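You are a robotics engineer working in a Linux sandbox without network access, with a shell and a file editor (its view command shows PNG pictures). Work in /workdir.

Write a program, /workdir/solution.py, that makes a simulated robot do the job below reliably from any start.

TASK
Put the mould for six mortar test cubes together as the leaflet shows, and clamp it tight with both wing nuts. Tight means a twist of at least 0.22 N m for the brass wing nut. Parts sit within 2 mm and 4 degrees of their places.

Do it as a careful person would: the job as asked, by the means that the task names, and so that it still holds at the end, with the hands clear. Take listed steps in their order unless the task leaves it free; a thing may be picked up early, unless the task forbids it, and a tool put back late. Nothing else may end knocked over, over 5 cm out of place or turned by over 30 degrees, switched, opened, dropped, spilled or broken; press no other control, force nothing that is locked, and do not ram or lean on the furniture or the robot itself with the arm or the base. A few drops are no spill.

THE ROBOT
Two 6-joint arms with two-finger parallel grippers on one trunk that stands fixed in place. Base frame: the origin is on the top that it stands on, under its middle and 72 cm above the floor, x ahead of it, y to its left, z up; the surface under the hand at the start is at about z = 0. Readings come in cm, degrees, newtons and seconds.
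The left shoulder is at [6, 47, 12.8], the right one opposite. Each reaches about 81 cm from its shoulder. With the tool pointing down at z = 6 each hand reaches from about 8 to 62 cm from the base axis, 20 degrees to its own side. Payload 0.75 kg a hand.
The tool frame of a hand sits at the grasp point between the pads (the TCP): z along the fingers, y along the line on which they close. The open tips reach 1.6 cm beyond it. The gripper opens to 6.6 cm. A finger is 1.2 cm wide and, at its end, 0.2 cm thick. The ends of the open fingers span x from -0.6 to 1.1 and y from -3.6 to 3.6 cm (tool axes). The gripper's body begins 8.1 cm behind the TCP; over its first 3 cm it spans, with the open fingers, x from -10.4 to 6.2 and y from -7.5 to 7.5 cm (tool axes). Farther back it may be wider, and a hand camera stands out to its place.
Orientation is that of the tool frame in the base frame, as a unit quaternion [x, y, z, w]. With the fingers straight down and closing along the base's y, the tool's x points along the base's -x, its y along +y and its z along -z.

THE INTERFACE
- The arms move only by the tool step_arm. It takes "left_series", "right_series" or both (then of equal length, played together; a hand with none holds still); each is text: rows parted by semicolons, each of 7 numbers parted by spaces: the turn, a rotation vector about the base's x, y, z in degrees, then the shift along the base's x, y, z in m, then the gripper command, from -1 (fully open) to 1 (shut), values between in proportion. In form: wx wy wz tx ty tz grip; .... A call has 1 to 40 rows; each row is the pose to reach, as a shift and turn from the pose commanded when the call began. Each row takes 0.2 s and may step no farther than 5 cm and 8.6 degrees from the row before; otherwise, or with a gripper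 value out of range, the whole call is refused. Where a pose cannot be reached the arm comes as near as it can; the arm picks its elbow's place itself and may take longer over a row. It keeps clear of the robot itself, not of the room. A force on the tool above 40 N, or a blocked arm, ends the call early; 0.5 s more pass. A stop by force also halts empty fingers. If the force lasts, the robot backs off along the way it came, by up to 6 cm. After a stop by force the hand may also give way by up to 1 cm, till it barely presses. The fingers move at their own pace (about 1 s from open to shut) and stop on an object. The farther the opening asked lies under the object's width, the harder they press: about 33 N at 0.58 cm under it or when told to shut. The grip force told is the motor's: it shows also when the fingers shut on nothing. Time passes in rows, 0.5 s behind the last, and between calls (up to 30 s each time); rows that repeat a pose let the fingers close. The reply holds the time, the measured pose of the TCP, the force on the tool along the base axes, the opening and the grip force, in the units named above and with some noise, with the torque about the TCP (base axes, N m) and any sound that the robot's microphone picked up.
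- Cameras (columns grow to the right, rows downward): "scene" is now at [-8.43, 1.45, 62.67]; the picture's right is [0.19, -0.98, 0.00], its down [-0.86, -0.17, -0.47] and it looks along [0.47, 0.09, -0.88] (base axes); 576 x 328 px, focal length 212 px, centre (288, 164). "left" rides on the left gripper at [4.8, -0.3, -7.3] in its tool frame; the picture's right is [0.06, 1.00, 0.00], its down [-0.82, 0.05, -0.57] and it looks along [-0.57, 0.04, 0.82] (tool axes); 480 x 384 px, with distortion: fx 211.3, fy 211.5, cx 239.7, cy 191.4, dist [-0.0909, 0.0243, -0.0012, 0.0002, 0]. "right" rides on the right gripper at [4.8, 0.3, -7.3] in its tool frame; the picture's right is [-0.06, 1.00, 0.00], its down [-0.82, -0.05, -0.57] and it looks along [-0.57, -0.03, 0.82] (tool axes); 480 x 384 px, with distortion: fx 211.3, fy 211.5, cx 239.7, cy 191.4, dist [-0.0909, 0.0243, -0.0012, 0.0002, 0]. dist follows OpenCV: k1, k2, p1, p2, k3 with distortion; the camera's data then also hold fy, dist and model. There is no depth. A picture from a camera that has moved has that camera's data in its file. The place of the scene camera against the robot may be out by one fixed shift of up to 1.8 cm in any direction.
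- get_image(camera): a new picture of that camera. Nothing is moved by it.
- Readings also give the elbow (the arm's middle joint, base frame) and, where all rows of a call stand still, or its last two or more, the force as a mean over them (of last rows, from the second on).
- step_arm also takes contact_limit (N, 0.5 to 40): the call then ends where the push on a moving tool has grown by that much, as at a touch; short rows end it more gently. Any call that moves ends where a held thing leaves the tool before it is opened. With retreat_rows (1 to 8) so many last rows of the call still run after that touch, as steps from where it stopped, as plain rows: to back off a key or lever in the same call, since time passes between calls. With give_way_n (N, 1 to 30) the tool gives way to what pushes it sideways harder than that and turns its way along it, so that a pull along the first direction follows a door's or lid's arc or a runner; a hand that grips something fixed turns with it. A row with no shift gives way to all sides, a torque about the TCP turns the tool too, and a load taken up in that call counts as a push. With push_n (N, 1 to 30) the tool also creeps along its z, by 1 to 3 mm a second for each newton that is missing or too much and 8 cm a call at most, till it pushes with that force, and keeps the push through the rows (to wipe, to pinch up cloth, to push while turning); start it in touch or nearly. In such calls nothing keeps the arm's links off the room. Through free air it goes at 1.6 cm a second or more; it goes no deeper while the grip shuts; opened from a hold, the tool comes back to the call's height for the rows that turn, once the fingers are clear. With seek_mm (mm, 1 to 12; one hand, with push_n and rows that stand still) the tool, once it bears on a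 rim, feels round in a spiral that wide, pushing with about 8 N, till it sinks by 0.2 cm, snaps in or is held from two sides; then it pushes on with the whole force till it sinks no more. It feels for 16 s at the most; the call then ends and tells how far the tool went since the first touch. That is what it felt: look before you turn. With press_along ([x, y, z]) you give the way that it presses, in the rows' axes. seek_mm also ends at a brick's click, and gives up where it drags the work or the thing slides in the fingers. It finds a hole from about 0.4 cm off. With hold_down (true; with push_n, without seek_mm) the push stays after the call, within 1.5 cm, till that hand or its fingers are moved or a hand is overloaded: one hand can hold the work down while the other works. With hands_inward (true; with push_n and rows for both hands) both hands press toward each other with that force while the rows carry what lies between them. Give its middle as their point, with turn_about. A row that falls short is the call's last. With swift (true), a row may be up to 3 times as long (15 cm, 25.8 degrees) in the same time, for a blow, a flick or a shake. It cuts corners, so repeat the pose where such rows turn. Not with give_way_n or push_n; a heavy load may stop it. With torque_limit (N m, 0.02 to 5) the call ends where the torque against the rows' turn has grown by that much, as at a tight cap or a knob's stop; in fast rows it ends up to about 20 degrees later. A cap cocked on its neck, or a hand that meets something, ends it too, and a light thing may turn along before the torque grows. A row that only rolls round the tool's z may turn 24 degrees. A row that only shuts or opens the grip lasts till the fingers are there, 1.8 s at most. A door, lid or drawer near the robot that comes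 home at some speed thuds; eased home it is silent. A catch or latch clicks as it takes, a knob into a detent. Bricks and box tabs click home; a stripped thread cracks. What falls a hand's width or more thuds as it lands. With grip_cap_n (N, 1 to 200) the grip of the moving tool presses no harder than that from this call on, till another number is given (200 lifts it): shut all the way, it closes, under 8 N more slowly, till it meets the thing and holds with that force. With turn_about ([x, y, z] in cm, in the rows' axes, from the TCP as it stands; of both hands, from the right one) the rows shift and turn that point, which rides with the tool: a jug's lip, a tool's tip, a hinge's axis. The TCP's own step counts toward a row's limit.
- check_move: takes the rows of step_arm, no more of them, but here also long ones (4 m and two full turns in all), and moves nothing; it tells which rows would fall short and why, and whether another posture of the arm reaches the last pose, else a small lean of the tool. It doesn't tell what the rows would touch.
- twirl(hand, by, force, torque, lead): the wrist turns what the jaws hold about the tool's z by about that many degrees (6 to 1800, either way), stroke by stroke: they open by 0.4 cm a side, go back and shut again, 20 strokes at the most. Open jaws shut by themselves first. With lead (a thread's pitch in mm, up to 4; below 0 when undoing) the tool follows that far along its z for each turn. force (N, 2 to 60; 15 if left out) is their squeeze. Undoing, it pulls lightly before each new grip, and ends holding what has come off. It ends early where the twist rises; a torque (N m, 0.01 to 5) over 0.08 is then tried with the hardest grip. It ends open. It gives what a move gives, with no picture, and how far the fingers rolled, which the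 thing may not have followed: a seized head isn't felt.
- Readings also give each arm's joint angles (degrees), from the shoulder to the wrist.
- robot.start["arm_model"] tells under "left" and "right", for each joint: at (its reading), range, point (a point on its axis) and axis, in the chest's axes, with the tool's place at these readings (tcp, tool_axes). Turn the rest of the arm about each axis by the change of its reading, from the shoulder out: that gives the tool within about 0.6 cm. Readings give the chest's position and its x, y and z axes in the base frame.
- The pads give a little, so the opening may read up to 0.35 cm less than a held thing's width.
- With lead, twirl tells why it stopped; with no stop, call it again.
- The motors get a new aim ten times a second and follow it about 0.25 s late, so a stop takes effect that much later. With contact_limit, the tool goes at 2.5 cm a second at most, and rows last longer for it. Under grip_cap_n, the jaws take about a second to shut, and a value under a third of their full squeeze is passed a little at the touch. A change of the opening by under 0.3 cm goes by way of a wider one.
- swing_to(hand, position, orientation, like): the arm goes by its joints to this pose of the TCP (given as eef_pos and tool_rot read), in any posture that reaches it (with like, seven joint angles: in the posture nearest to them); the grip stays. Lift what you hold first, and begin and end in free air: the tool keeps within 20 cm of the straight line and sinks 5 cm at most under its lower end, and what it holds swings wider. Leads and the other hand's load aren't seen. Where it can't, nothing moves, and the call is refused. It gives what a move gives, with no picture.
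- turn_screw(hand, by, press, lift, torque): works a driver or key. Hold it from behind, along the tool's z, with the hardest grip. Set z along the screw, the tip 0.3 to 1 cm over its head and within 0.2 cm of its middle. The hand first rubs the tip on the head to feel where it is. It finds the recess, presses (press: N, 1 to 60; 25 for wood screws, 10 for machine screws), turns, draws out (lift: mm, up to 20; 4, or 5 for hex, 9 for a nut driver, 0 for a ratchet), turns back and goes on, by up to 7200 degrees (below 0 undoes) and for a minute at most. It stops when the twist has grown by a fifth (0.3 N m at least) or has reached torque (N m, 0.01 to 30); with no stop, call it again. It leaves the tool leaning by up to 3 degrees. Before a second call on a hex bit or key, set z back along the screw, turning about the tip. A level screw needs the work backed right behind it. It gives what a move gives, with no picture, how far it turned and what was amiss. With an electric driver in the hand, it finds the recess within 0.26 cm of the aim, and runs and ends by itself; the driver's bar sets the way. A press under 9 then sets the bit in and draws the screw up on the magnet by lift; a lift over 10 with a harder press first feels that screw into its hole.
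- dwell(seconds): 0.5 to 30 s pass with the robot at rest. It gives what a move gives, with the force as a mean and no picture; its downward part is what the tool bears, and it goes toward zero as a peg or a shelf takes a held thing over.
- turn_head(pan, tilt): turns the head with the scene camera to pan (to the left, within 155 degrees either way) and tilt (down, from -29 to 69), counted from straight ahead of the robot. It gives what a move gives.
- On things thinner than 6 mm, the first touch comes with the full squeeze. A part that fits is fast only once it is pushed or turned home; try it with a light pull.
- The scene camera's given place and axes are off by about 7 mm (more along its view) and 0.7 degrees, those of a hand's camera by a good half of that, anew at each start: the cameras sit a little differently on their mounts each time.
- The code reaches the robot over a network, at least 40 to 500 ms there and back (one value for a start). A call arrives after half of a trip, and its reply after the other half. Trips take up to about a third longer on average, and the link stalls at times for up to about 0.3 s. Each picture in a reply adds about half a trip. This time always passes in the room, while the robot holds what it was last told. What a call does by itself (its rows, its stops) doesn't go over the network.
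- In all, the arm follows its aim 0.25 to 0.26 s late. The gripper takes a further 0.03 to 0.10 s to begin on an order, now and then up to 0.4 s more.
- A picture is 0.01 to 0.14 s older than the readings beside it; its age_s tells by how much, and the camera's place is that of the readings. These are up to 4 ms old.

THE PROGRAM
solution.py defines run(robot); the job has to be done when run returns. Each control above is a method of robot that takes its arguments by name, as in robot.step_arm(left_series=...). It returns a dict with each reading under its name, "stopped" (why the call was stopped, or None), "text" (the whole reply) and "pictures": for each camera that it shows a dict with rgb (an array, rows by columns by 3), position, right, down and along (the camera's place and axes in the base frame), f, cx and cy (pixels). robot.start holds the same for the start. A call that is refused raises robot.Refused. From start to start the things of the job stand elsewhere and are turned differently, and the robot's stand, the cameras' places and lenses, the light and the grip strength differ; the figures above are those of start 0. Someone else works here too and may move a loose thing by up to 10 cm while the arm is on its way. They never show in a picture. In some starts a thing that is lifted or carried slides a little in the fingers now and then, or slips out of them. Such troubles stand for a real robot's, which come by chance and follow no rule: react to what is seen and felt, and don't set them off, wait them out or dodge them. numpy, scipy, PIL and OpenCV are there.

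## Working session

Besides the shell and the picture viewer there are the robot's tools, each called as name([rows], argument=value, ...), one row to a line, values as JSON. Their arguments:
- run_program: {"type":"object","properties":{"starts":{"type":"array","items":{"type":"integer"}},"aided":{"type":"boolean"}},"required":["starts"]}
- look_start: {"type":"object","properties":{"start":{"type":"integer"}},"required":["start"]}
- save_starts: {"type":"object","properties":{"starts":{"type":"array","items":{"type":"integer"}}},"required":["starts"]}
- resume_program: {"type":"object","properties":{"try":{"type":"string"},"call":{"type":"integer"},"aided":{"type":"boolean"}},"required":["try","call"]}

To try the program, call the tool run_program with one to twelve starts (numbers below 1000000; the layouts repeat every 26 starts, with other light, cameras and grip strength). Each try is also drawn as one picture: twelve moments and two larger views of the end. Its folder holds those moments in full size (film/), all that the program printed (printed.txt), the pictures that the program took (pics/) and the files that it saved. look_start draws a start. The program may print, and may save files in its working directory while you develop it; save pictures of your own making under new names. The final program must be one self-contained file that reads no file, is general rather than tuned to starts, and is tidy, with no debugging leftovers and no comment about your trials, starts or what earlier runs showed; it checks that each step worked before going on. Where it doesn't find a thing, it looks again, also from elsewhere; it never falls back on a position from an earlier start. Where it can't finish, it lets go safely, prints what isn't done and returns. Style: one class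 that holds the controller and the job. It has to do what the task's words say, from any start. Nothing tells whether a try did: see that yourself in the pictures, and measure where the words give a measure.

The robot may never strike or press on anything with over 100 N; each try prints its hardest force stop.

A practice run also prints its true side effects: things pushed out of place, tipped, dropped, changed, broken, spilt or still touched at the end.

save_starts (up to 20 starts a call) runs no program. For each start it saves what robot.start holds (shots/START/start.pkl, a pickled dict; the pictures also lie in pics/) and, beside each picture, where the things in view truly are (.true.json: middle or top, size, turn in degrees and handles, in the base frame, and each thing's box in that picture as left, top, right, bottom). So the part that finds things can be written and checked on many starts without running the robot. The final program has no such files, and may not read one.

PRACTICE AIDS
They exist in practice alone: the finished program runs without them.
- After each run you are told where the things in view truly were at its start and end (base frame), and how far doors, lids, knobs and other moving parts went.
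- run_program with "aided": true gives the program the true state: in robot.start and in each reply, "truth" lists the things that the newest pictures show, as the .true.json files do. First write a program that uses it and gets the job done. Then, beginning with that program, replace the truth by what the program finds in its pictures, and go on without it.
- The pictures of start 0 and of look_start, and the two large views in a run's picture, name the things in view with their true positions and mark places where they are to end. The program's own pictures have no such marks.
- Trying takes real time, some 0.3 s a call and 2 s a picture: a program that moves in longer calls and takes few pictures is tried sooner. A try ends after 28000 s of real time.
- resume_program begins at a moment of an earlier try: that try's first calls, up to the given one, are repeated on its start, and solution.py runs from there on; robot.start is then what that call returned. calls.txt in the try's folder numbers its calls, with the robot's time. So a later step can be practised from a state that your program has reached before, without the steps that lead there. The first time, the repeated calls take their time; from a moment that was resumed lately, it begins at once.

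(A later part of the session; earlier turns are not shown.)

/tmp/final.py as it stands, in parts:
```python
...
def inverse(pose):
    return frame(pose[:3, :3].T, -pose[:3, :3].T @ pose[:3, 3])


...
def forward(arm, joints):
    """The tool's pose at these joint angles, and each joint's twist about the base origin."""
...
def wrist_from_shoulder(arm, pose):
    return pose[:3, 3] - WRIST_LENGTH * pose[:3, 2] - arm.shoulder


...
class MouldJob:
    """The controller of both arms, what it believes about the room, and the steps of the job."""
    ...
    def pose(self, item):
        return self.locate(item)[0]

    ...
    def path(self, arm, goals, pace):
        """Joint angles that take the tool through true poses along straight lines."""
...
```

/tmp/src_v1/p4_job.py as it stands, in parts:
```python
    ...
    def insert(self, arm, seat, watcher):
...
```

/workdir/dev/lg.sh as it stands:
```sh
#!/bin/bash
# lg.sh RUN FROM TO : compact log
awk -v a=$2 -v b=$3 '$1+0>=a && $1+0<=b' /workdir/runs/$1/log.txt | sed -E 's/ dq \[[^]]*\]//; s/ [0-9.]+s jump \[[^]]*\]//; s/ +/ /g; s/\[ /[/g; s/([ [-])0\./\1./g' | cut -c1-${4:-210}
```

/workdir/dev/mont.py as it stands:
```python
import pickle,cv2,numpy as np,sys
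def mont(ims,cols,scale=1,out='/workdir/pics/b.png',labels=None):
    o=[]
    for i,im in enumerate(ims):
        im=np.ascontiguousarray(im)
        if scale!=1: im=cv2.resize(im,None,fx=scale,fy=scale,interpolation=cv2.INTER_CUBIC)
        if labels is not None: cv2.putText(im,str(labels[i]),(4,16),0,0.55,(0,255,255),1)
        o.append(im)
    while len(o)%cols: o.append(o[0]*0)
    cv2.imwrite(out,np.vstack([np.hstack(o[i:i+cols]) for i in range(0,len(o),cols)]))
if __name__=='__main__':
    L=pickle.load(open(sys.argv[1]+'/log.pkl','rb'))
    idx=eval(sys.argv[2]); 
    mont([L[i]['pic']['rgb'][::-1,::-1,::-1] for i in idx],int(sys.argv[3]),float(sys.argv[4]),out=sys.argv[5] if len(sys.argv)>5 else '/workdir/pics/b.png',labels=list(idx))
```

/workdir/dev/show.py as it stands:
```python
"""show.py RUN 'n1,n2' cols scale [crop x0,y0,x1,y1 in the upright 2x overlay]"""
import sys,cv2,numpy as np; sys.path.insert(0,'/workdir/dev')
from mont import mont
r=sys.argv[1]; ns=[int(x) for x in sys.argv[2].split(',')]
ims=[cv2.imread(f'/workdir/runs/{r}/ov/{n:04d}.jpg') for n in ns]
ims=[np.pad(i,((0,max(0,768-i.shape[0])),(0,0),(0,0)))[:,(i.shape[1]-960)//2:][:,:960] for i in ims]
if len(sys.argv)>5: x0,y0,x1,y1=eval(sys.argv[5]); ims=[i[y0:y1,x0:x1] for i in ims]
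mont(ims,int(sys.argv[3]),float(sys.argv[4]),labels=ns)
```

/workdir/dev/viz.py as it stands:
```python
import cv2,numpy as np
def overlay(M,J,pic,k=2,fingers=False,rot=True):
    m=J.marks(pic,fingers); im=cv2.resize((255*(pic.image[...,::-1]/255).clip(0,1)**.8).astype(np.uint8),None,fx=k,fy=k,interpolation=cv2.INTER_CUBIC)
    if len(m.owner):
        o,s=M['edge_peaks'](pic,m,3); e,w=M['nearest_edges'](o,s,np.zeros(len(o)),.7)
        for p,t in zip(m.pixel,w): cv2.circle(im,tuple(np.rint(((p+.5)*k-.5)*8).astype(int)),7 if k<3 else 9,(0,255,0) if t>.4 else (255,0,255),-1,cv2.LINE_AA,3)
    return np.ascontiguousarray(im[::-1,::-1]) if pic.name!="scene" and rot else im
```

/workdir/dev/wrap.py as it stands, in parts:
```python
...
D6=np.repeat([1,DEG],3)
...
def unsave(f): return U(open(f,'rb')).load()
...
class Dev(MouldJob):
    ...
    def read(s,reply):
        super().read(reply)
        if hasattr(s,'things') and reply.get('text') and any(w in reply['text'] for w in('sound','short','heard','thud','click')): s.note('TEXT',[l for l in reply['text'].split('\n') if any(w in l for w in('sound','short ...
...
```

```bash
cd /workdir && f(){ awk -v a=$2 -v b=$3 '$1+0>=a && $1+0<=b' runs/$1/log.txt | grep -v " see\| mv r\|choose\|chose\|leads\|found" | sed -E 's/ +/ /g; s/\[ /[/g; s/([ [-])0\./\1./g' | cut -c1-220; }; f 027_start15 262 345; sed -n 266,273p runs/027_start15/calls.txt; cat dev/mock.py; cat /tmp/m.py
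```

```text
265 t478 grip partition 5.44 [-.00 -.07 -.02 .00 -.09 .26]
270 t485 LOST partition 6 [27.38 -16.36 9.90] ['move' 'play' 'play' 'send' 'send'] None
272 t493 mv l 30 at [24.72 22.14 34.23] err [-.29 .14 .23 -.54 -.17 -.04] dq [.12 -.75 .37 .21 -.16 .15] F [8.40 -10.80 11.20] 
285 t520 plan partition right 7.36 5.50 .00 right 5.93 5.50 .00 True [22.23 5.36 1.03]
294 t548 grip partition 5.40 [-.00 -.01 .03 .19 .21 -.28]
302 t570 mv l 29 at [19.57 25.06 13.17] err [.19 -.10 .17 -.30 -.23 -.34] dq [-.39 .18 -.36 .40 .08 -.95] F [5.30 -5.60 4.40] 
310 t584 offset [-.01 -.00 5.23 .32 -.13 .20]
312 t587 lowered 4.10 [-.05 -.09 4.52 -.08 -.14 .22]
314 t592 lowered 2.40 [-.09 -.04 3.02 -.02 .25 .10]
318 t596 seated? partition [.03 .02 .02 -.17 .08 -.02]
318 t596 plan partition right 20.96 5.50 .00 right 20.94 5.50 .00 True [22.62 10.96 1.02]
325 t609 grip partition 5.40 [.09 -.01 .08 -.06 .18 -.01]
329 t616 mv l 10 at [23.15 27.86 21.46] err [.15 -.13 -.54 .75 .24 .52] dq [.23 .87 .29 -.34 -.49 .74] F [-7.60 5.90 -7.40] 
332 t624 mv l 10 at [19.93 30.64 13.33] err [.10 -.10 .33 -.24 -.56 -.19] dq [.17 -.27 -.42 -.11 .06 .05] F [10.10 -7.40 3.20] 
340 t634 offset [-.00 .02 4.97 .04 -.02 .08]
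342 t637 lowered 4.10 [-.03 .08 4.07 -.07 -.12 .04]
344 t643 lowered 2.40 [-.01 .01 2.78 .48 .92 1.21]
266 477.8 s get_image
267 480.8 s step_arm
268 480.9 s get_image
269 484.0 s step_arm
270 484.8 s swing_to
271 491.0 s step_arm
272 492.6 s step_arm
273 498.7 s step_arm
"""offline: ideal kinematics, no pictures; catches plain bugs and reach problems"""
import sys,json; sys.path.insert(0,'/workdir/dev')
from wrap import *
K={'mould base':'plate','outer mould wall':'outer wall','middle mould wall':'middle wall','mould yoke':'yoke','brass wing nut':'nut'}
class Bot:
    Refused=ValueError
    def __init__(s,n): s.start=pickle.load(open(f'/workdir/shots/{n}/start.pkl','rb')); s.r=dict(s.start); s.n=0; s.pics=0; s.t=0; s.tr=json.load(open(f'/workdir/shots/{n}/pics/000_scene.true.json'))['things']; s.warn=set()
    def swing_to(s,**kw): return dict(s.r)
    turn_head=swing_to
    def check_move(s,**kw):
        (k,text),=kw.items(); arm=s.J.arms[k[:-7]]; rows=np.array([r.split() for r in text.split(';')],float); assert len(rows)<=40; r=rows[-1]; T0=forward(arm,arm.aim)[0]; s.checks=getattr(s,'checks',0)+1
        T=frame(turn(r[:3]*DEG)@T0[:3,:3],T0[:3,3]+100*r[3:6]); o=1.65*(1-r[6])
        p=apply(T,np.array([(.3,o+.5,1),(.3,-o-.5,1),(1.5,7.5,-8.1),(1.5,-7.5,-8.1),(4,0,-8),(-9,0,-8.1)]))
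        return {'text':'' if (np.hypot(*(p-arm.shoulder)[:,:2].T)>np.interp(p[:,2],(8,11,16),(11.5,9.5,7.5))).all() else 'fall short'}
    def step_arm(s,**kw):
        J=s.J; s.n+=1
        for name,arm in J.arms.items():
            if name+'_series' not in kw: continue
            if not hasattr(arm,'q'): arm.q=arm.joints.copy()
            rows=np.array([r.split() for r in kw[name+'_series'].split(';')],float); assert len(rows)<=40; T0=last=forward(arm,arm.q)[0]; s.t+=.2*len(rows)+.9
            for r in rows:
                T=frame(turn(r[:3]*DEG)@T0[:3,:3],T0[:3,3]+100*r[3:6]); g=gap(T,last); last=T
                assert np.linalg.norm(g[:3])<5 and (np.linalg.norm(g[3:])<8.6*DEG or np.linalg.norm(np.cross(g[3:],T[:3,2]))<.01),g
                arm.q=backward(arm,T,arm.q); w=sys._getframe(2); st=[]
                while w: st.append(w.f_code.co_name); w=w.f_back
                st='/'.join(x for x in st[::-1] if x not in('play','move','<module>','job','run'))
                if J.excess(arm,T)>.8: s.warn.add(f'reach {name} {st}')
                if (arm.q<arm.limits[:,0]+.04).any() or (arm.q>arm.limits[:,1]-.04).any(): s.warn.add(f'limit {name} {np.flatnonzero((arm.q<arm.limits[:,0]+.04)|(arm.q>arm.limits[:,1]-.04))} {st}')
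                if abs(arm.q[4])<.2: s.warn.add(f'singular {name} {st}')
            T=forward(arm,arm.q)[0]; op=3.3*(1-rows[-1,6])
            if rows[-1,6]==1 and getattr(J,'want',None): op=J.want-.15
            s.r.update({name+'_eef_pos':T[:3,3],name+'_tool_rot':Rotation.from_matrix(T[:3,:3]).as_quat(),name+'_joint angles':np.insert(arm.q/DEG,2,0),name+'_opening':op})
        return dict(s.r)
class M(MouldJob):
    def note(s,*a):
        if a[0]=='plan': s.plans.append(a[2][0]+'%.0f'%a[3]+('*' if a[5] else '')+('/'+a[6][0] if a[6]!=a[2] else '')+('%+.0f'%a[7] if abs(a[7]-a[3])>1 else '')+('*' if a[9] and a[6]!=a[2] else '')+('' if a[10] else '>%.0f,%.0f'%tuple(a[11][:2])))
    def checkpoint(s,l): pass
    def snap(s,arm=None): s.robot.pics+=1; s.robot.t+=1; return Record(arm=arm) if arm else s.pic0
    def new_arm(s,*a):
        r=super().new_arm(*a); r.sag=r.sag*0; return r
    def fit(s,*a,**k): s.seen=Record(support=np.ones(40),shown=np.full(40,100))
    def faces_away(s,w,p): return False
    def grasp(s,hold,back): s.want=hold.grip.width; return super().grasp(hold,back)
    def lose(s,t): raise RuntimeError('lost '+t.kind+sys._getframe(1).f_code.co_name)
    def search(s,p,kind,*a,**k):
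        tr=s.robot.tr
        if kind=='rack': return [(1,level(*np.mean([a['centre'][:2] for a in tr if 'partition' in a['name']],0)))]
        return [(1,level(*a['centre'][:2],0,wrap(2*(a['yaw']+(0 if kind=='nut' else 90))*DEG)/2)) for a in tr if K.get(a['name'])==kind]
def make(n):
    DEAD_BAND[:]=1e-5
    b=Bot(n); J=M(b); b.J=J; J.plans=[]; b.get_image=lambda camera:b.start; J.pic0=MouldJob.snap(J); J.pic0.image[:]=np.median(J.pic0.image[200:215,200:380].reshape(-1,3),0); J.pic0.table=chroma(J.pic0.image[0,0])
    return b,J
if __name__=='__main__':
    for n in eval(sys.argv[1]):
        b,J=make(n); t0=time.process_time()
        try: exec(sys.argv[2])
        except RuntimeError as e: b.warn.add('ERR '+str(e))
        print(n,'c%d'%b.n,'k%d'%getattr(b,'checks',0),'t%.0f'%b.t,'cpu%.0f'%(time.process_time()-t0),' '.join(J.plans),*sorted(b.warn),sep=' | ')
J.screw_down=lambda hold,seat: J.let_go(hold.arm,J.plate,seat,SEATED)
J.prepare(); J.fit_walls(); J.fit_partitions(); J.fit_yokes(); J.fit_nuts(); J.withdraw()
```

```bash
cd /workdir && python3 - <<'E'
import sys; sys.path.insert(0,'/workdir/dev')
from wrap import *
for f in sorted(glob.glob('/workdir/runs/027_start15/ov/*.pkl')):
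    n=int(f.split('/')[-1][:4])
    if 425<=n<=560 and (n>470 or n%3==0):
        o=unsave(f); a=o[0]['left']
        g=gap(forward(a,a.aim)[0],forward(a,a.joints)[0])/D6
        print(n,'q',(a.joints/DEG).round().astype(int),'aim-q',(a.aim-a.joints)/DEG,'cart',g,'w%.1f'%np.linalg.norm(wrist_from_shoulder(a,forward(a,a.aim)[0])))
E
grep -n "TEXT" runs/027_*/log.txt | cut -c1-230 | grep -v thud | head -20
```

```text
429 q [ 45 -23 135  23  48 -47] aim-q [-0.06 -2.29 -0.04  0.46 -0.04 -0.16] cart [-0.06 -0.05  1.23 -1.97 -1.44  0.10] w28.6
432 q [ 45 -23 135  23  48 -47] aim-q [-0.07 -2.23 -0.13  0.45 -0.01 -0.16] cart [-0.03 -0.07  1.25 -1.96 -1.44  0.10] w28.6
444 q [ 45 -23 135  23  47 -47] aim-q [-0.16 -2.04 -0.29  0.42  0.17 -0.20] cart [ 0.02 -0.07  1.23 -1.82 -1.32  0.07] w28.6
447 q [ 45 -23 135  23  47 -48] aim-q [ 0.02 -1.93 -0.31  0.19  0.08  0.12] cart [ 0.01 -0.10  1.18 -1.68 -1.33  0.13] w28.6
450 q [ 45 -23 135  23  47 -48] aim-q [ 0.01 -1.85 -0.38  0.18  0.16  0.12] cart [ 0.02 -0.11  1.17 -1.61 -1.26  0.10] w28.6
459 q [ 45 -23 135  23  47 -48] aim-q [ 0.11 -1.74 -0.40  0.07  0.18  0.18] cart [-0.00 -0.12  1.12 -1.48 -1.24  0.01] w28.6
465 q [ 45 -23 135  23  47 -48] aim-q [ 0.07 -1.63 -0.37  0.08  0.17  0.21] cart [ 0.00 -0.10  1.04 -1.39 -1.13  0.08] w28.6
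473 q [ 51  45  53  17  68 -42] aim-q [ 0.08 -1.49  0.69  0.29 -1.31 -0.44] cart [ 0.09 -0.31  1.28 -1.76 -1.27 -0.07] w56.6
476 q [ 51  47  54  17  63 -43] aim-q [-0.06 -1.12  0.53  0.13 -0.74 -0.08] cart [ 0.16 -0.10  0.94 -1.06 -0.79  0.22] w56.2
478 q [ 51  48  56  17  61 -44] aim-q [-0.02 -1.32  0.89  0.41 -0.94 -0.43] cart [ 0.06 -0.15  0.98 -1.24 -0.75 -0.01] w55.9
480 q [ 51  48  56  17  60 -44] aim-q [-0.00 -1.43  0.91  0.08 -0.78 -0.14] cart [ 0.08 -0.06  1.05 -1.00 -0.84  0.12] w55.9
482 q [ 51  47  55  17  62 -43] aim-q [-0.00 -4.19 -0.67  0.15  0.29 -0.12] cart [ 0.38 -0.55  4.87 -3.66 -2.81 -0.16] w56.3
485 q [ 56 -13 130 -16  51  63] aim-q [ 0.92 -0.54 -0.71 -1.10  1.21  1.27] cart [-0.03 -0.17  0.67  0.17 -0.93  0.09] w31.0
488 q [ 56 -13 131 -16  51  63] aim-q [ 0.98 -0.55 -1.00 -1.10  1.39  1.29] cart [ 0.01 -0.27  0.82  0.07 -1.02  0.10] w31.0
490 q [ 56 -14 130 -16  51  63] aim-q [ 0.86 -2.28 -1.29 -0.85  1.33  0.55] cart [ 0.09 -0.41  1.88 -1.58 -2.00 -0.36] w31.2
491 q [ 56 -14 130 -16  51  63] aim-q [ 0.86 -2.28 -1.29 -0.85  1.33  0.55] cart [ 0.09 -0.41  1.88 -1.58 -2.00 -0.36] w31.2
498 q [ 57 -10 133 -18  47  66] aim-q [ 0.53 -0.75 -0.60 -0.43  0.79  0.06] cart [ 0.02 -0.24  0.68 -0.24 -0.74 -0.49] w29.9
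500 q [ 58 -10 134 -22  45  71] aim-q [ 0.81 -2.33 -0.49 -1.03  0.43  0.30] cart [ 0.11 -0.45  1.53 -1.65 -2.07 -0.94] w29.2
504 q [ 58 -15 130 -19  52  67] aim-q [ 0.77 -1.88 -1.05 -0.76  1.16  0.30] cart [ 0.04 -0.30  1.57 -1.22 -1.67 -0.43] w31.3
513 q [ 58 -15 130 -19  51  67] aim-q [ 0.72 -1.73 -1.10 -0.72  1.33  0.24] cart [ 0.04 -0.25  1.51 -0.99 -1.52 -0.37] w31.3
516 q [114 -13 139 -12  75 151] aim-q [ 0.26 -0.13 -0.99 -0.03  1.79 -0.29] cart [-0.06 -0.05  0.57  0.57 -0.40 -0.24] w27.2
519 q [116 -11 145 -13  67 150] aim-q [ 0.45 -0.42 -0.75 -0.01  1.61 -0.37] cart [-0.10 -0.04  0.51  0.36 -0.32 -0.53] w24.3
521 q [116  -7 147 -14  61 152] aim-q [ 0.30 -0.10 -0.64  0.05  1.66 -0.10] cart [-0.01  0.05  0.38  0.69 -0.60 -0.10] w23.3
528 q [116  -7 147 -14  60 152] aim-q [-0.19 -1.60 -0.57  0.53  2.45 -1.16] cart [ 0.05  0.13  0.83  0.54  0.07 -0.11] w23.1
530 q [116 -12 145 -13  66 151] aim-q [-0.03 -1.67 -1.23  0.51  2.44 -1.17] cart [-0.18 -0.17  1.05 -0.09  0.48 -0.32] w24.2
541 q [ 51  -5  74   4 112  31] aim-q [ 0.43 -1.77 -0.79 -1.26  0.43 -0.52] cart [-0.30  0.66  1.30 -0.93 -2.28 -0.50] w51.8
544 q [119 -35 144 -12  68  82] aim-q [ 1.85 -0.17 -0.81 -1.25  2.03  1.55] cart [-0.01  0.16  0.53 -0.04 -1.44 -0.31] w24.6
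546 q [ 91 -13 125   3  85  -2] aim-q [ 0.51 -1.40 -0.60 -0.91  0.87  0.18] cart [ 0.12  0.01  0.83 -1.13 -0.86 -0.71] w33.5
548 q [ 62 -36 144  17  70 -85] aim-q [-1.68 -1.09 -0.23  1.00  1.40 -1.91] cart [ 0.03  0.20  0.52 -0.95  0.60 -0.25] w24.4
548 q [ 62 -36 144  17  70 -85] aim-q [-1.68 -1.09 -0.23  1.00  1.40 -1.91] cart [ 0.03  0.20  0.52 -0.95  0.60 -0.25] w24.4
549 q [ 62 -36 144  17  70 -85] aim-q [-1.55 -1.25 -0.55  0.95  1.20 -1.91] cart [ 0.12  0.01  0.73 -1.51  0.22 -0.33] w24.4
554 q [ 50  -6  75   5 111  30] aim-q [ 0.69 -1.88 -1.08 -1.37  0.64  0.13] cart [-0.44  0.68  1.50 -0.99 -2.46 -0.07] w51.8
556 q [ 96 -29 139 -12  65  79] aim-q [ 1.88 -0.69 -0.64 -1.37  2.11  1.52] cart [-0.15  0.25  0.62  0.29 -1.37 -0.43] w26.8
558 q [ 72  -7 118   4  86  -1] aim-q [ 0.42 -1.43 -0.31 -1.05  0.28 -0.15] cart [ 0.18  0.04  0.75 -1.10 -1.35 -0.93] w36.4
560 q [ 47 -31 139  18  67 -81] aim-q [-1.69 -1.34  0.08  0.95  0.97 -1.91] cart [ 0.06  0.31  0.50 -1.20 -0.02 -0.13] w26.5
560 q [ 47 -31 139  18  67 -81] aim-q [-1.69 -1.34  0.08  0.95  0.97 -1.91] cart [ 0.06  0.31  0.50 -1.20 -0.02 -0.13] w26.5
runs/027_start38/log.txt:242:251 t587 TEXT ['left hand out of reach, approached as far as the arm can: row 6 (row 6: joint 6 at its end (1 is at the shoulder); short by 2.6 cm and 0.0 degrees)']
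```

```bash
cd /workdir && cat > /tmp/tips.py <<'E'
import sys; sys.path.insert(0,'/workdir/dev')
from wrap import *
import re
for r in sorted(glob.glob('/workdir/runs/'+sys.argv[1])):
    log=open(r+'/log.txt').read().split('\n')
    sup={int(l.split()[0]):re.findall(r'yo\d+:(\d+)/(\d\d\d|[6-9]\d)\b',l) for l in log if ' chose' in l or ' see' in l}
    out=[]
    for f in sorted(glob.glob(r+'/ov/*c.pkl')):
        o=unsave(f); n=int(f.split('/')[-1][:4])
        if o[2].kind!='nut' or len(o[1])>1: continue
        J=MouldJob.__new__(MouldJob); J.__dict__.update(o[0]); a=o[1][0].arm
        z=(inverse(J.pose(J.plate))@J.pose(a))[2,3]-1.62-7.0
        out.append('%.1f(%s)'%(z,min([int(s[0]) for s in sup.get(n,[])],default='')))
    print(r[-11:],' '.join(out))
E
python3 /tmp/tips.py '027_*'
```

```text
027_start15 0.7(82) -0.6(29) -0.2(23) 3.2(18) 1.3(25) 1.4(25) 0.8(29) 1.1(19) 1.2(23) 0.9(29) 0.8(30) 0.6(22) 0.5(22) 0.4(29) 0.6(24) 0.7(17) 0.4(20) 0.7(52) 1.7(86) 1.0(86) 1.4(87) 1.0(86) 0.8(86) 0.7(86) 1.1(87) 1.2(86) 0.6(87) 0.5(86) 0.4(87) 0.4(87) 0.3(86) 0.4(87) 0.8(88)
027_start27 1.3(81) 1.1(64) 1.0(68) 1.0(67) 1.0(74) 0.9(88) 1.2(78) 0.5(75) 1.1(78) 0.4(75) 0.8(78) 0.5(78) 0.2(83) 0.6(83) 0.9(84) 1.2(86) 1.3(86) 1.0(85) 0.9(86) 0.8(86) 0.6(86) 0.5(86) 0.8(87) 0.8(88) 0.6(87) 0.4(88) 0.2(87) 0.4(87) 0.5(84)
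027_start29 1.3(79) 1.4(74) 0.8(78) 1.3(86) 0.9(86) 0.8(85) 1.1(86) 1.1(86) 0.8(86) 0.8(86) 0.7(86) 0.6(86) 0.6(83) 0.5(77) 0.8(77) 0.9(85) 1.5(88) 1.0(88) 1.2(87) 0.9(88) 1.0(87) 0.7(88) 1.0(88) 0.6(88) 0.9(88) 0.6(87) 0.5(87) 0.5(83) 0.7(77)
027_start30 0.8(85) 1.1(83) 1.1(85) 1.0(85) 0.9(84) 0.9(84) 0.9(84) 0.8(84) 0.9(84) 1.0(85) 0.7(85) 0.7(85) 0.8(88) 0.4(87) 1.3(41) 1.1(37) 1.1(37) 0.8(36) 1.4(36) 0.8(37) 0.6(36) 0.9(36) 0.7(36) 0.8(35) 0.9(36) 0.5(33) 0.6(32) 0.4(29)
027_start31 0.8(77) 2.0(71) 2.9(79) 0.9(77) 1.5(79) 0.8(81) 1.3(85) 0.7(85) 1.2(86) 0.9(84) 0.8(84) 0.7(84) 0.7(84) 0.6(84) 0.5(84) 0.5(81) 0.6(87) 0.9(79) 1.4(80) 1.2(84) 1.2(86) 1.3(86) 1.2(84) 1.0(87) 1.1(84) 1.2(86) 0.7(86) 0.7(85) 0.8(87) 0.6(87) 0.4(85) 0.8(82)
027_start34 0.8(79) 1.0(74) 1.4(81) 1.0(79) 1.2(85) 1.3(84) 0.7(84) 1.0(82) 1.0(81) 0.7(79) 0.7(82) 0.7(79) 0.8(82) 0.3(79) 0.8(80) 1.2(86) 1.1(87) 1.0(86) 1.0(87) 1.0(86) 1.0(84) 0.9(88) 0.9(86) 0.4(87) 0.9(85) 0.5(87) 0.7(84) 0.4(84) 0.8(84)
027_start37 1.3(79) 1.1(78) 1.1(80) 1.0(81) 1.0(80) 0.9(81) 0.9(82) 0.9(84) 0.9(81) 0.9(80) 0.9(82) 0.8(81) 0.2(80) 0.5(80) 1.2(84) 1.3(79) 1.2(81) 1.0(80) 1.0(81) 0.9(81) 0.8(80) 0.7(81) 0.7(81) 0.5(81) 0.6(81) 0.5(80) 0.5(86) 0.3(88)
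027_start38 
```

```bash
cd /workdir && dev/lg.sh 027_start31 575 625 200 | grep -v "chose\|leads\|found"; ls runs/027_start31/ov | awk '$1+0>=575 && $1+0<=625' | grep jpg | tr '\n' ' '; dev/lg.sh 027_start30 700 730 200| grep -v "choose"
```

```text
575 t1099 see l pl0:74/30 ou11:81/23 nu15:85/86 nu16:86/53 
576 t1101 mv l 2 at [10.97 21.63 2.09] err [.04 -.08 -.03 -.23 -.16 -.07] F [.00 -1.30 7.50] 
577 t1102 grip nut 3.89 [.05 .08 -.03 -.22 .18 -.08]
578 t1102 see l pl0:84/23 ou11:84/16 nu15:86/79 nu16:85/30 l-held [.01 .00 -.07 .79 .17 .62] 
579 t1105 mv l 7 at [10.93 21.61 4.62] err [-.05 -.06 .33 -.52 .01 .22] F [.90 -1.60 -11.00] 
580 t1105 see l pl0:76/27 ou11:72/19 yo14:84/16 nu15:85/79 nu16:87/28 l-held [.02 .01 -.06 .43 .06 .47] 
582 t1116 mv l 43 at [33.31 10.89 11.40] err [.07 .12 -.67 .63 .71 -.11] F [-10.60 13.30 -3.70] 
583 t1116 see l pl0:75/74 pa2:82/12 pa3:90/14 pa4:76/25 pa6:81/12 pa7:90/15 pa8:80/18 mi10:85/71 ou11:72/36 ou12:75/63 yo13:76/99 yo14:78/183 nu15:86/79 nu16:85/31 l-held [.01 .00 -.06 .28 .18 .34] 
584 t1118 mv r 2 at [24.74 -7.47 13.10] err [.01 -.18 .07 -.10 .08 -.23] F [6.30 12.80 -1.20] 
585 t1118 see r pl0:77/66 pa2:21/17 pa3:75/13 pa4:90/12 pa6:89/41 pa7:68/29 pa8:90/13 mi10:78/103 ou11:86/75 ou12:78/90 yo13:82/219 yo14:80/85 nu15:86/22 l-held [-.02 .01 -.01 .35 .35 .41] 
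586 t1120 mv l 2 at [33.15 10.79 12.00] err [-.08 -.04 -.04 .08 -.14 -.09] F [5.40 -4.40 -5.40] 
587 t1120 see l pl0:80/76 pa2:82/12 pa3:90/14 pa4:79/22 pa6:82/12 pa7:89/13 mi10:84/68 ou11:70/36 ou12:75/63 yo13:78/96 yo14:80/191 nu15:83/80 nu16:88/37 l-held [-.00 .01 -.04 -.29 .27 -.05] 
588 t1120 see r pl0:75/68 pa2:24/17 pa3:79/13 pa6:89/38 pa7:59/28 pa8:90/13 mi10:78/103 ou11:87/76 ou12:75/90 yo13:82/219 yo14:81/86 nu15:84/21 l-held [-.02 .01 -.01 -.25 .31 -.01] 
589 t1124 mv l 7 at [33.22 10.89 11.30] err [-.02 .07 -.13 .09 .05 -.10] F [.40 -1.50 5.30] 
590 t1125 mv l 2 at [33.22 10.78 11.03] err [-.02 -.04 -.05 -.03 .20 .14] F [.90 -1.20 5.50] 
591 t1126 mv l 2 at [33.25 10.89 10.85] err [.01 .07 .02 .25 .04 .12] F [.90 -.70 5.90] 
591 t1126 offset [-.01 .08 1.72 .23 .08 .14]
592 t1129 mv l 10 P at [33.30 10.78 9.89] err [.06 -.04 .36 -.05 -.17 .13] F [6.60 -6.60 16.80] 
593 t1129 see l pl0:76/79 pa2:82/13 pa3:90/14 pa4:82/26 pa6:80/13 pa7:89/14 pa8:74/18 mi10:86/81 ou11:66/37 ou12:77/64 yo13:75/104 yo14:81/182 nu15:86/81 l-held [-.01 .00 -.03 .15 1.22 -.20] 
593 t1129 lowered .40 [.07 -.01 .78 .83 .28 .18]
595 t1131 choose nut [38]
595 t1131 nut [.03 .01 .81 .25 -.02 .24]
597 t1135 see l pa5:63/99 pa9:65/107 mi10:81/62 ou11:82/88 ou12:83/72 yo14:75/179 nu15:86/91 nu16:87/51 
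598 t1137 mv l 2 at [33.28 10.88 9.97] err [-.05 .13 .05 -.10 .16 .21] F [.60 1.20 -8.80] 
602 t1147 choose nut [-15]
602 t1147 choose nut [-16 -1 -21 -18 -14 0 -22 -16]
602 t1147 LOST nut 15 [33.32 10.76 8.29] ['fill' 'mount' 'screw_down' 'unhand_nut' 'expect'] None
604 t1164 mv l 42 at [24.87 22.12 34.43] err [-.13 .12 .42 -.66 -.39 .04] F [8.30 -12.10 11.30] 
605 t1167 mv r 12 at [25.09 -21.91 33.88] err [.09 .09 -.12 -.08 -.06 .07] F [-6.30 -8.70 -12.00] 
607 t1168 see s pl0:61/36 mi10:77/51 ou11:78/48 ou12:81/42 yo13:86/28 yo14:84/27 nu16:78/16 
608 t1173 mv l 13 at [33.82 12.06 11.86] err [-.29 -.03 -.25 .45 .27 -.39] F [-7.60 13.40 1.20] 
610 t1174 see l pl0:16/46 pa4:80/72 pa5:85/29 pa8:75/20 pa9:70/64 mi10:76/144 ou12:75/111 yo14:65/108 
611 t1178 mv l 13 at [39.33 12.90 12.96] err [.01 .08 -.40 .32 -.05 .11] F [-16.60 15.80 -5.00] 
612 t1178 see l pl0:78/64 pa7:77/12 pa8:72/72 pa9:89/27 mi10:50/40 ou11:65/105 ou12:74/32 yo14:71/185 
613 t1183 mv l 14 at [40.32 17.92 12.32] err [.14 -.07 .20 .21 -.00 .14] F [15.20 -11.20 .30] 
614 t1183 see l pl0:71/83 pa4:90/12 pa5:71/25 mi10:53/49 ou11:83/23 ou12:84/56 yo13:73/66 yo14:85/75 
614 t1183 choose nut [9 -5 -18 -33 -13 -13 -13 1 -9 -17 1 2 -9 -29 -26 -18 -23 -35 -14 -14 -20 -16 -8 -6 15 78 79 21 -8 -9 -9 6 6 2 -11 -18 -5 13 10 6 -7 -20 -20 -1 -21 -14 -16 -19 0 -7 -9 -32 -14]
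615 t1183 see l pl0:68/81 pa4:90/12 pa5:79/24 mi10:67/38 ou11:83/24 ou12:82/57 yo13:72/65 yo14:86/76 nu15:89/28 
616 t1214 mv l 12 at [33.24 10.82 11.78] err [-.06 .05 -.18 .03 .33 -.02] F [.70 -.30 4.40] 
618 t1218 mv r 14 at [24.65 -7.37 12.82] err [-.11 -.06 -.21 -.29 .06 .20] F [-.10 1.20 4.50] 
619 t1218 see r pl0:79/66 pa2:22/17 pa4:90/12 pa6:89/41 pa7:66/29 pa8:90/13 mi10:80/104 ou11:86/77 ou12:73/89 yo13:81/220 yo14:82/85 nu15:88/24 
620 t1218 choose nut [27]
620 t1218 nut [.03 -.00 .76 -.02 -.16 129.41]
622 t1224 see l pa3:64/13 pa4:76/96 pa8:64/27 pa9:55/42 mi10:81/132 ou11:71/30 ou12:81/116 yo14:84/171 nu15:84/79 
623 t1226 mv l 6 at [33.31 10.73 9.72] err [-.02 -.00 -.16 .10 .35 .12] F [-1.80 1.70 4.70] 
0575.jpg 0578.jpg 0580.jpg 0583.jpg 0585.jpg 0587.jpg 0588.jpg 0593.jpg 0595.jpg 0597.jpg 0602.jpg 0607.jpg 0610.jpg 0612.jpg 0614.jpg 0615.jpg 0619.jpg 0620.jpg 0622.jpg 700 t1435 chose .5s pa2:83/94 pa3:72/22 pa6:74/102 mi10:76/66 ou11:82/73 ou12:86/116 yo13:87/186 nu15:86/77
700 t1435 nut [-.00 .00 -.08 .27 -.13 -45.44]
701 t1438 mv l 8 at [23.67 -.25 13.08] err [-.02 .01 .03 .17 .03 .03] F [1.80 -5.00 -6.60] 
702 t1438 plan nut left .02 4.00 .00 left .07 4.00 .00 True [26.91 21.38 7.02]
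703 t1444 mv l 23 at [22.29 40.27 7.84] err [.13 -.01 .17 -.34 -.52 -.21] F [-1.30 -1.20 6.70] 
705 t1446 see l pl0:83/17 ou12:76/38 yo14:84/35 nu16:89/64 
707 t1450 mv l 7 at [20.56 40.89 4.68] err [-.05 -.07 -.00 .08 .08 -.28] F [.40 1.70 7.90] 
708 t1450 see l pl0:88/16 ou12:79/47 yo14:82/24 nu16:87/72 
709 t1454 mv l 8 at [20.69 40.84 2.32] err [.08 -.06 .07 -.10 -.00 -.21] F [1.30 .60 8.30] 
710 t1454 see l pl0:89/15 ou12:89/30 nu16:87/80 
711 t1456 mv l 2 at [20.60 40.85 2.18] err [-.01 -.04 .06 -.20 -.12 .28] F [1.30 2.10 7.80] 
712 t1457 grip nut 3.94 [.03 .04 .05 -.08 .22 .28]
713 t1457 see l ou12:90/12 nu16:86/75 l-held [-.05 -.00 -.07 -.07 .76 .40] 
714 t1460 mv l 7 at [20.65 40.85 4.58] err [.10 -.05 .23 -.35 -1.41 .17] F [1.80 -.80 -11.30] 
715 t1460 see l yo14:79/12 nu16:87/75 l-held [-.03 .00 -.09 -.02 .64 .33] 
717 t1470 mv l 36 at [26.89 21.42 11.96] err [-.01 .01 -.18 .16 .31 .05] F [-.50 -1.50 6.00] 
718 t1470 see l pl0:89/65 pa3:91/13 pa4:87/16 pa6:89/12 pa7:89/12 pa8:91/13 mi10:88/69 ou11:68/37 ou12:81/53 yo13:89/86 yo14:44/177 nu15:77/29 nu16:89/75 l-held [-.05 .00 -.06 .38 .86 .53] 
719 t1475 mv r 13 at [19.77 2.51 12.46] err [-.07 -.17 -.58 -.69 .03 .12] F [-4.00 -17.50 -3.80] 
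720 t1475 see r pl0:82/63 pa2:85/22 pa4:90/12 pa6:79/67 pa7:58/30 pa8:90/14 mi10:79/99 ou11:87/70 ou12:78/98 yo13:89/212 yo14:75/93 nu15:85/87 nu16:84/23 l-held [-.07 .01 -.03 .62 .88 .70] 
721 t1477 mv l 2 at [26.86 21.62 12.42] err [.00 .12 .33 -.17 -.17 -.08] F [9.30 -9.80 .20] 
722 t1477 see l pl0:88/63 pa3:91/13 pa6:90/12 pa7:88/12 mi10:89/67 ou11:64/41 ou12:81/57 yo13:90/81 yo14:45/177 nu15:81/29 nu16:87/75 l-held [-.06 .01 -.05 .58 .86 .65] 
723 t1477 see r pl0:76/62 pa2:84/23 pa4:90/12 pa6:81/67 pa7:59/30 pa8:90/14 mi10:82/100 ou11:87/77 ou12:76/99 yo13:89/211 yo14:73/94 nu15:84/87 nu16:88/22 l-held [-.09 .01 .00 .63 1.06 .69] 
724 t1482 mv l 8 at [26.95 21.41 11.40] err [.08 -.11 -.12 .21 -.02 -.11] F [1.00 -1.10 6.50] 
725 t1483 mv l 2 at [26.90 21.51 11.31] err [.04 -.01 .14 -.06 -.10 -.16] F [8.70 -11.90 1.30] 
726 t1485 mv l 6 at [26.86 21.51 10.73] err [-.01 -.01 -.19 -.00 .08 .41] F [2.30 .20 5.70] 
726 t1485 offset [-.01 -.01 1.51 -.02 .07 .40]
727 t1488 mv l 9 P at [26.85 21.46 9.88] err [-.01 -.06 .26 -.16 .04 -.07] F [2.40 -4.00 16.40] 
728 t1488 see l pl0:88/70 pa2:89/12 pa3:91/14 pa4:81/22 pa6:85/12 pa7:89/13 pa8:64/17 mi10:89/77 ou11:65/41 ou12:80/56 yo13:89/91 yo14:43/171 nu15:82/31 nu16:89/76 l-held [-.10 .00 -.02 .59 2.89 .49] 
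728 t1488 lowered .40 [.01 -.02 .77 1.65 -.00 .17]
730 t1491 chose .6s pl0:89/70 pa2:89/12 pa3:90/14 pa4:87/29 pa6:90/12 pa7:89/14 pa8:86/26 mi10:88/77 ou11:67/64 ou12:80/86 yo13:89/97 yo14:41/173 nu15:81/31 nu16:89/83
730 t1491 nut [-.02 .00 .80 .31 -.04 .02]
```

```bash
cd /workdir && grep -n "yo14" runs/027_start30/log.txt | sed -E 's/^[0-9]+:([0-9]+) t[0-9]+ +(see .|chose).*(yo14:[0-9]+\/[0-9]+).*/\1\2 \3/' | tr '\n' ';' | cut -c1-2500; echo;  grep -v " see\| mv" runs/027_start30/log.txt | awk '$1+0>=440 && $1+0<=520' | cut -c1-200 | sed -E 's/ +/ /g'; python3 dev/show.py 027_start31 595,597,602,620 2 0.6
```

```text
6see s yo14:88/37;23see l yo14:83/25;28see l yo14:87/23;31see l yo14:89/15;56chose yo14:84/14;59see l yo14:88/13;110see l yo14:84/13;116see l yo14:90/13;118see l yo14:90/12;122chose yo14:86/14;125see r yo14:85/92;127see r yo14:83/74;129see r yo14:82/69;135see r yo14:71/69;137see r yo14:80/75;145see s yo14:86/37;149see r yo14:85/195;151see r yo14:74/65;153see r yo14:77/75;154see r yo14:80/75;156see r yo14:85/76;158see r yo14:61/69;160see r yo14:73/108;167see r yo14:70/113;169see r yo14:64/69;225chose yo14:77/12;228see l yo14:90/51;230see l yo14:89/55;232see l yo14:89/55;238see l yo14:89/53;240see l yo14:90/51;242see l yo14:73/30;246see l yo14:82/28;252see l yo14:89/25;254see l yo14:89/15;258chose yo14:89/32;261see l yo14:87/51;263see l yo14:88/48;265see l yo14:89/50;269see l yo14:90/52;271see l yo14:84/48;273see l yo14:88/33;277see l yo14:81/33;283see l yo14:87/30;285see l yo14:90/24;289chose yo14:89/31;291see r yo14:82/78;293see r yo14:83/82;295see r yo14:81/81;298see r yo14:80/78;300see r yo14:82/86;319chose yo14:83/15;337see l yo14:69/15;351chose yo14:59/15;383chose yo14:84/14;386see l yo14:87/98;388see l yo14:88/103;390see l yo14:86/104;394see l yo14:86/104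;396see l yo14:88/103;398see l yo14:87/37;402see l yo14:88/24;408see l yo14:88/23;410see l yo14:90/14;414chose yo14:89/29;418see r yo14:87/127;421see r yo14:90/102;423see r yo14:90/78;425see r yo14:90/77;427see r yo14:90/104;445chose yo14:89/24;446see s yo14:87/37;449see r yo14:90/101;452see r yo14:90/109;455see r yo14:89/109;458see r yo14:89/88;460see r yo14:89/88;464see r yo14:90/88;473see r yo14:90/103;476see l yo14:90/129;479see l yo14:90/132;481see l yo14:90/135;485see l yo14:90/114;487see l yo14:90/114;490see l yo14:90/114;493see r yo14:87/90;495see l yo14:90/114;496see r yo14:82/90;501see l yo14:90/114;503see l yo14:81/113;507chose yo14:79/218;512see l yo14:89/50;515see l yo14:89/21;522see l yo14:88/20;530see s yo14:83/36;533see l yo14:78/57;535see l yo14:89/54;537see l yo14:85/156;538see l yo14:85/154;539see s yo14:84/36;542see l yo14:81/109;545see l yo14:80/86;547see l yo14:75/88;554see l yo14:77/46;556see l yo14:60/45;586see r yo14:80/23;589see r yo14:81/22;598see l yo14:80/112;705see l yo14:84/35;708see l yo14:82/24;715see l yo14:79/12;718see l yo14:44/177;720see r yo14:75/93;722see l yo14:45/177;723see r yo14:73/94;728see l yo14:43/171;730chose yo14:41/173;732see l yo14:40/175;737chose yo14:37/177;739see l yo14:36/179;743chose yo14:37/174;745see l yo14:37/180;751chose yo14:36/181;753see l 

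441 t870 lowered 0.60 [-0.07 -0.07 0.52 -0.32 -0.01 -0.23]
445 t874 choose yoke [76]
445 t874 chose 1.2s pl0:78/141 pa2:89/39 pa3:86/24 pa4:78/36 pa5:89/29 pa6:82/74 pa7:72/107 pa8:74/79 pa9:89/68 mi10:83/316 ou11:77/178 ou12:86/176 yo13:81/207 yo14:89/24
445 t874 seated? yoke [-0.03 -0.00 -0.01 -0.02 0.17 -0.25]
446 t874 plan yoke right 20.06 2.40 0.00 right 20.00 2.40 0.00 False [40.00 4.00 0.00]
457 t898 grip yoke 2.38 [-0.01 0.06 -0.12 0.05 0.10 0.10]
473 t929 plan yoke left 0.00 2.40 0.00 left 0.02 2.40 0.00 True [26.94 21.43 5.22]
484 t952 grip yoke 2.38 [ 0.01 -0.01 0.04 -0.02 -0.09 0.02]
499 t982 offset [ 0.03 -0.07 2.46 -0.13 -0.11 -0.04]
501 t985 lowered 1.20 [-0.08 0.01 1.19 -0.07 -0.18 -0.11]
503 t988 lowered 0.50 [-0.06 -0.04 0.49 0.03 -0.16 0.31]
507 t993 choose yoke [75]
507 t993 chose 1.2s pl0:79/115 pa2:83/41 pa3:80/40 pa4:87/30 pa5:89/38 pa6:85/64 pa7:77/108 pa8:83/110 pa9:78/64 mi10:81/280 ou11:82/132 ou12:77/141 yo13:83/222 yo14:79/218 nu16:85/18
507 t993 seated? yoke [ 0.02 -0.04 0.03 0.01 -0.04 0.22]
508 t996 CHECKPOINT yokes
508 t996 plan nut left 0.04 4.00 0.00 left 0.02 4.00 0.00 True [23.65 0.08 7.02]
519 t1020 grip nut 3.91 [-0.04 0.07 -0.00 -0.24 -0.05 -0.04]
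```

View /workdir/pics/b.png

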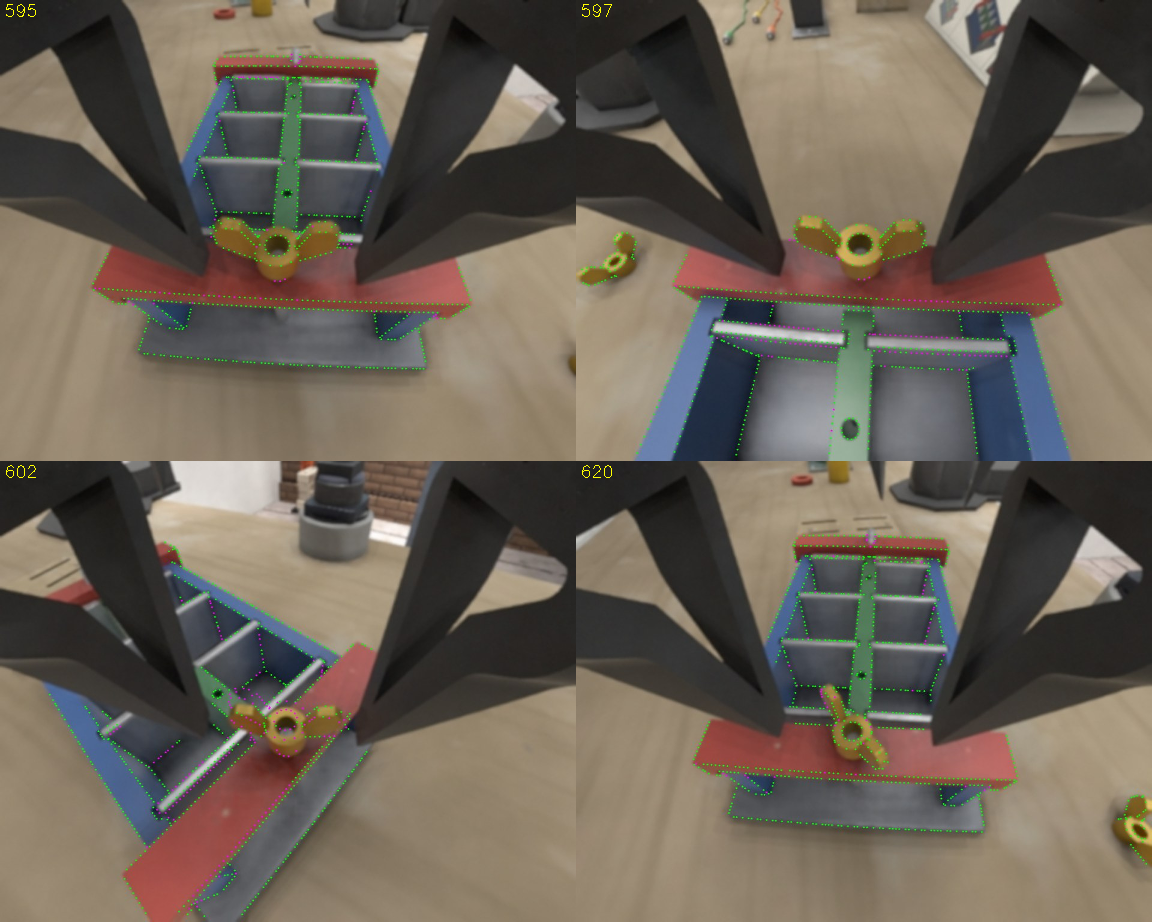

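```bash
cd /workdir && dev/lg.sh 027_start30 519 560 170 | grep -v "choose\|leads\|found"; grep -n "pa9" runs/027_start31/log.txt | sed -E 's/^[0-9]+:([0-9]+) t[0-9]+ +(see .|chose).*(pa9:[0-9]+\/[0-9]+).*/\1\2 \3/' | awk '$1+0>400' | tr '\n' ';' | cut -c1-1200; echo; grep "seated?\|LOST\|INDUCED" runs/027_start31/log.txt | cut -c1-120
```

```text
519 t1020 grip nut 3.91 [-.04 .07 -.00 -.24 -.05 -.04]
520 t1020 see l pl0:87/43 ou11:89/22 nu15:89/75 l-held [.05 -.00 -.00 -.28 .85 .01] 
521 t1024 mv l 7 at [12.03 26.14 4.61] err [.01 -.16 .25 -1.01 -.11 -.08] F [-1.10 -2.60 -9.40] 
522 t1024 see l pl0:88/56 ou11:76/44 yo14:88/20 nu15:88/75 l-held [.05 -.00 -.01 -.53 .38 -.10] 
523 t1028 mv r 15 at [23.10 -28.05 22.70] err [.10 -.05 .70 1.09 -1.12 .03] F [6.50 10.30 4.60] 
524 t1032 TEXT ['heard: thud']
524 t1032 INDUCED DROP ['nut', np.float64(16.45132222852295)] [23.97 20.56 11.67]
525 t1035 LOST nut 15 [24.05 20.56 9.54] ['move' 'play' 'play' 'send' 'send'] None
527 t1045 mv l 39 at [24.87 22.15 34.28] err [-.13 .15 .28 -.24 -.26 .03] F [7.90 -12.10 11.90] 
528 t1048 mv r 10 at [24.97 -21.80 33.54] err [-.02 .20 -.46 -.47 .59 -.01] F [-5.50 -10.60 -12.60] 
530 t1049 see s pl0:87/46 mi10:82/59 ou11:85/66 ou12:83/49 yo13:78/32 yo14:83/36 
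531 t1053 mv l 12 at [12.41 24.74 12.38] err [.02 .02 -.12 .39 .31 .44] F [1.80 -.40 6.90] 
533 t1056 see l pl0:89/87 pa9:80/14 mi10:80/44 ou11:82/68 ou12:78/43 yo14:78/57 nu16:89/35 
534 t1061 mv l 13 at [18.09 22.69 13.45] err [-.09 .06 -.29 .23 -.05 -.09] F [-5.90 10.10 -4.00] 
535 t1061 see l pl0:78/74 pa2:90/14 pa4:88/16 pa6:85/18 pa8:86/23 pa9:88/21 mi10:81/127 ou11:82/130 ou12:84/97 yo13:85/101 yo14:89/54 
536 t1065 mv l 13 at [20.01 28.44 12.91] err [.03 -.06 .42 -.60 -1.18 -.23] F [7.10 -8.40 .30] 
537 t1065 see l pl0:80/95 pa5:85/21 pa9:81/17 mi10:86/12 ou11:87/65 ou12:88/48 yo13:85/39 yo14:85/156 
537 t1065 chose 21.7s nu15:87/132
537 t1065 chosen True .87 [-.30 -.95 -.01 17.82 .95 -.30 -.00 23.36 .00 -.01 1.00 .02]
538 t1065 see l pl0:80/101 pa5:84/21 pa9:80/16 mi10:81/12 ou11:86/65 ou12:89/48 yo13:85/38 yo14:85/154 nu15:88/45 
539 t1065 see s pl0:88/43 mi10:83/59 ou11:86/66 ou12:84/49 yo13:79/32 yo14:84/36 nu15:87/16 
539 t1065 plan nut left 20.57 4.00 10 left 20.00 4.00 10 False [12.00 -6.00 .00]
541 t1112 mv l 46 at [17.75 23.19 7.97] err [.01 -.12 .14 -.04 .12 .16] F [1.20 -1.00 7.60] 
542 t1112 see l pl0:88/76 pa8:83/32 mi10:86/19 ou11:87/130 yo14:81/109 nu15:88/64 
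544 t1116 mv l 7 at [17.77 23.34 4.92] err [.09 .03 .03 .06 .06 .26] F [-.50 -.90 6.30] 
545 t1116 see l pl0:71/71 ou11:87/70 yo14:80/86 nu15:87/78 
546 t1119 mv l 7 at [17.59 23.17 3.08] err [-.10 -.13 .17 -.12 -.06 -.33] F [-4.00 -1.20 10.40] 
547 t1119 see l pl0:60/63 ou11:86/66 yo14:75/88 nu15:87/87 
548 t1121 mv l 2 at [17.55 23.27 2.75] err [-.16 -.03 -.03 -.11 -.18 -.46] F [-3.20 -2.40 8.50] 
549 t1123 mv l 2 at [17.55 23.31 2.70] err [-.16 .01 -.09 .07 .06 -.60] F [-8.60 4.20 2.70] 
550 t1124 mv l 2 at [17.52 23.29 2.72] err [-.17 -.02 -.06 .04 .46 -.27] F [-9.60 10.40 .40] 
551 t1125 mv l 2 at [17.56 23.29 2.74] err [-.14 -.01 -.05 .18 .29 -.34] F [-7.00 9.10 .30] 
552 t1126 mv l 2 at [17.61 23.33 2.75] err [-.09 .02 -.04 .05 .13 -.67] F [-4.60 -13.90 -5.90] 
553 t1128 grip nut 3.92 [-.09 -.05 -.01 -.12 -.13 -.67]
554 t1128 see l pl0:88/54 ou11:88/54 yo14:77/46 nu15:85/77 l-held [.25 -.00 .00 -.00 1.41 -.32] 
555 t1131 mv l 7 at [18.21 23.41 5.40] err [.30 -.01 .34 -.67 -.44 1.25] F [-.60 -.70 -11.00] 
556 t1131 see l pl0:73/60 ou11:87/81 yo14:60/45 nu15:88/77 l-held [.27 .00 -.04 .15 1.21 -.09] 
557 t1135 mv r 10 at [22.96 -27.96 22.42] err [-.04 .04 .42 .35 -.56 .01] F [6.90 10.10 5.60] 
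560 t1149 mv l 56 at [12.09 -6.02 5.62] err [.09 .05 -.19 .36 -.04 .15] F [.60 -2.00 6.30] 
401see r pa9:84/98;403see r pa9:87/35;424see r pa9:74/86;426see r pa9:79/96;429see r pa9:82/110;432see r pa9:81/89;434see r pa9:80/121;437see r pa9:87/119;439see l pa9:81/29;441see r pa9:84/120;442see l pa9:75/29;448see r pa9:74/115;450see r pa9:73/107;454chose pa9:77/96;473see l pa9:83/84;476see l pa9:86/84;488chose pa9:82/99;549see l pa9:74/85;554see l pa9:76/81;560see l pa9:72/102;562see l pa9:74/104;566chose pa9:76/71;595chose pa9:77/15;597see l pa9:65/107;602chose pa9:88/17;602chose pa9:88/19;610see l pa9:70/64;612see l pa9:89/27;620chose pa9:87/15;622see l pa9:55/42;627chose pa9:90/20;629see l pa9:53/82;634chose pa9:89/19;636see l pa9:59/73;641chose pa9:89/23;643see l pa9:61/84;648chose pa9:89/20;650see l pa9:57/77;655chose pa9:87/25;657see l pa9:62/84;662chose pa9:89/23;664see l pa9:57/79;669chose pa9:90/22;671see l pa9:62/82;675chose pa9:84/27;677see l pa9:64/83;681chose pa9:79/30;683see l pa9:58/83;687chose pa9:79/30;689see l pa9:64/85;693chose pa9:76/32;695see l pa9:62/84;699chose pa9:76/35;701see l pa9:57/84;706chose pa9:71/87;708see l pa9:54/82;730chose pa9:60/107;773see l pa9:77/66;776see l pa9:77/67;781see r pa9:90/12;783chose pa9:89/12;785see r pa9:89/12;901chose pa9

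57 t138 seated? middle wall [ 0.03 -0.02  0.03  0.11 -0.26  0.04]
71 t164 INDUCED DROP ['outer wall', np.float64(16.237898986755617)] [28.57 14.12 14.10]
72 t166 LOST outer wall 11 [28.56 14.35  9.87] ['move' 'play' 'play' 'send' 'send'] None
115 t244 seated? outer wall [ 0.04 -0.04  0.03  0.15  0.02  0.10]
151 t314 seated? outer wall [-0.06 -0.02  0.01 -0.06  0.33 -0.04]
165 t342 INDUCED DROP ['partition', np.float64(5.495323239931011)] [ 24.26 -31.14  14.48]
166 t344 LOST partition 2 [ 24.37 -31.28  10.24] ['move' 'play' 'play' 'send' 'send'] None
216 t454 seated? partition [ 0.00 -0.03  0.14  0.06 -0.00 -0.05]
258 t530 seated? partition [-0.04 -0.06  0.01  0.16 -0.09 -0.02]
290 t586 seated? partition [-0.04 -0.03  0.04  0.16 -0.09 -0.01]
324 t643 seated? partition [-0.03 -0.06 -0.01  0.29 -0.09  0.06]
353 t694 seated? partition [-0.03 -0.06  0.06 -0.05 -0.06 -0.03]
391 t756 seated? partition [-0.03 -0.05  0.04  0.15 -0.06 -0.00]
422 t810 seated? partition [-0.01 -0.04  0.06  0.18 -0.03  0.01]
454 t866 seated? partition [-0.00 -0.05  0.04  0.39  0.06 -0.14]
488 t922 seated? yoke [ 0.02  0.03 -0.01 -0.06  0.33 -0.07]
497 t935 LOST yoke 14 [ 27.90 -38.13   0.00] ['fit_yokes' 'fill' 'mount' 'fetch' 'take'] None
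566 t1083 seated? yoke [ 0.05  0.00  0.04  0.02  0.09 -0.04]
602 t1147 LOST nut 15 [33.32 10.76  8.29] ['fill' 'mount' 'screw_down' 'unhand_nut' 'expect'] None
```

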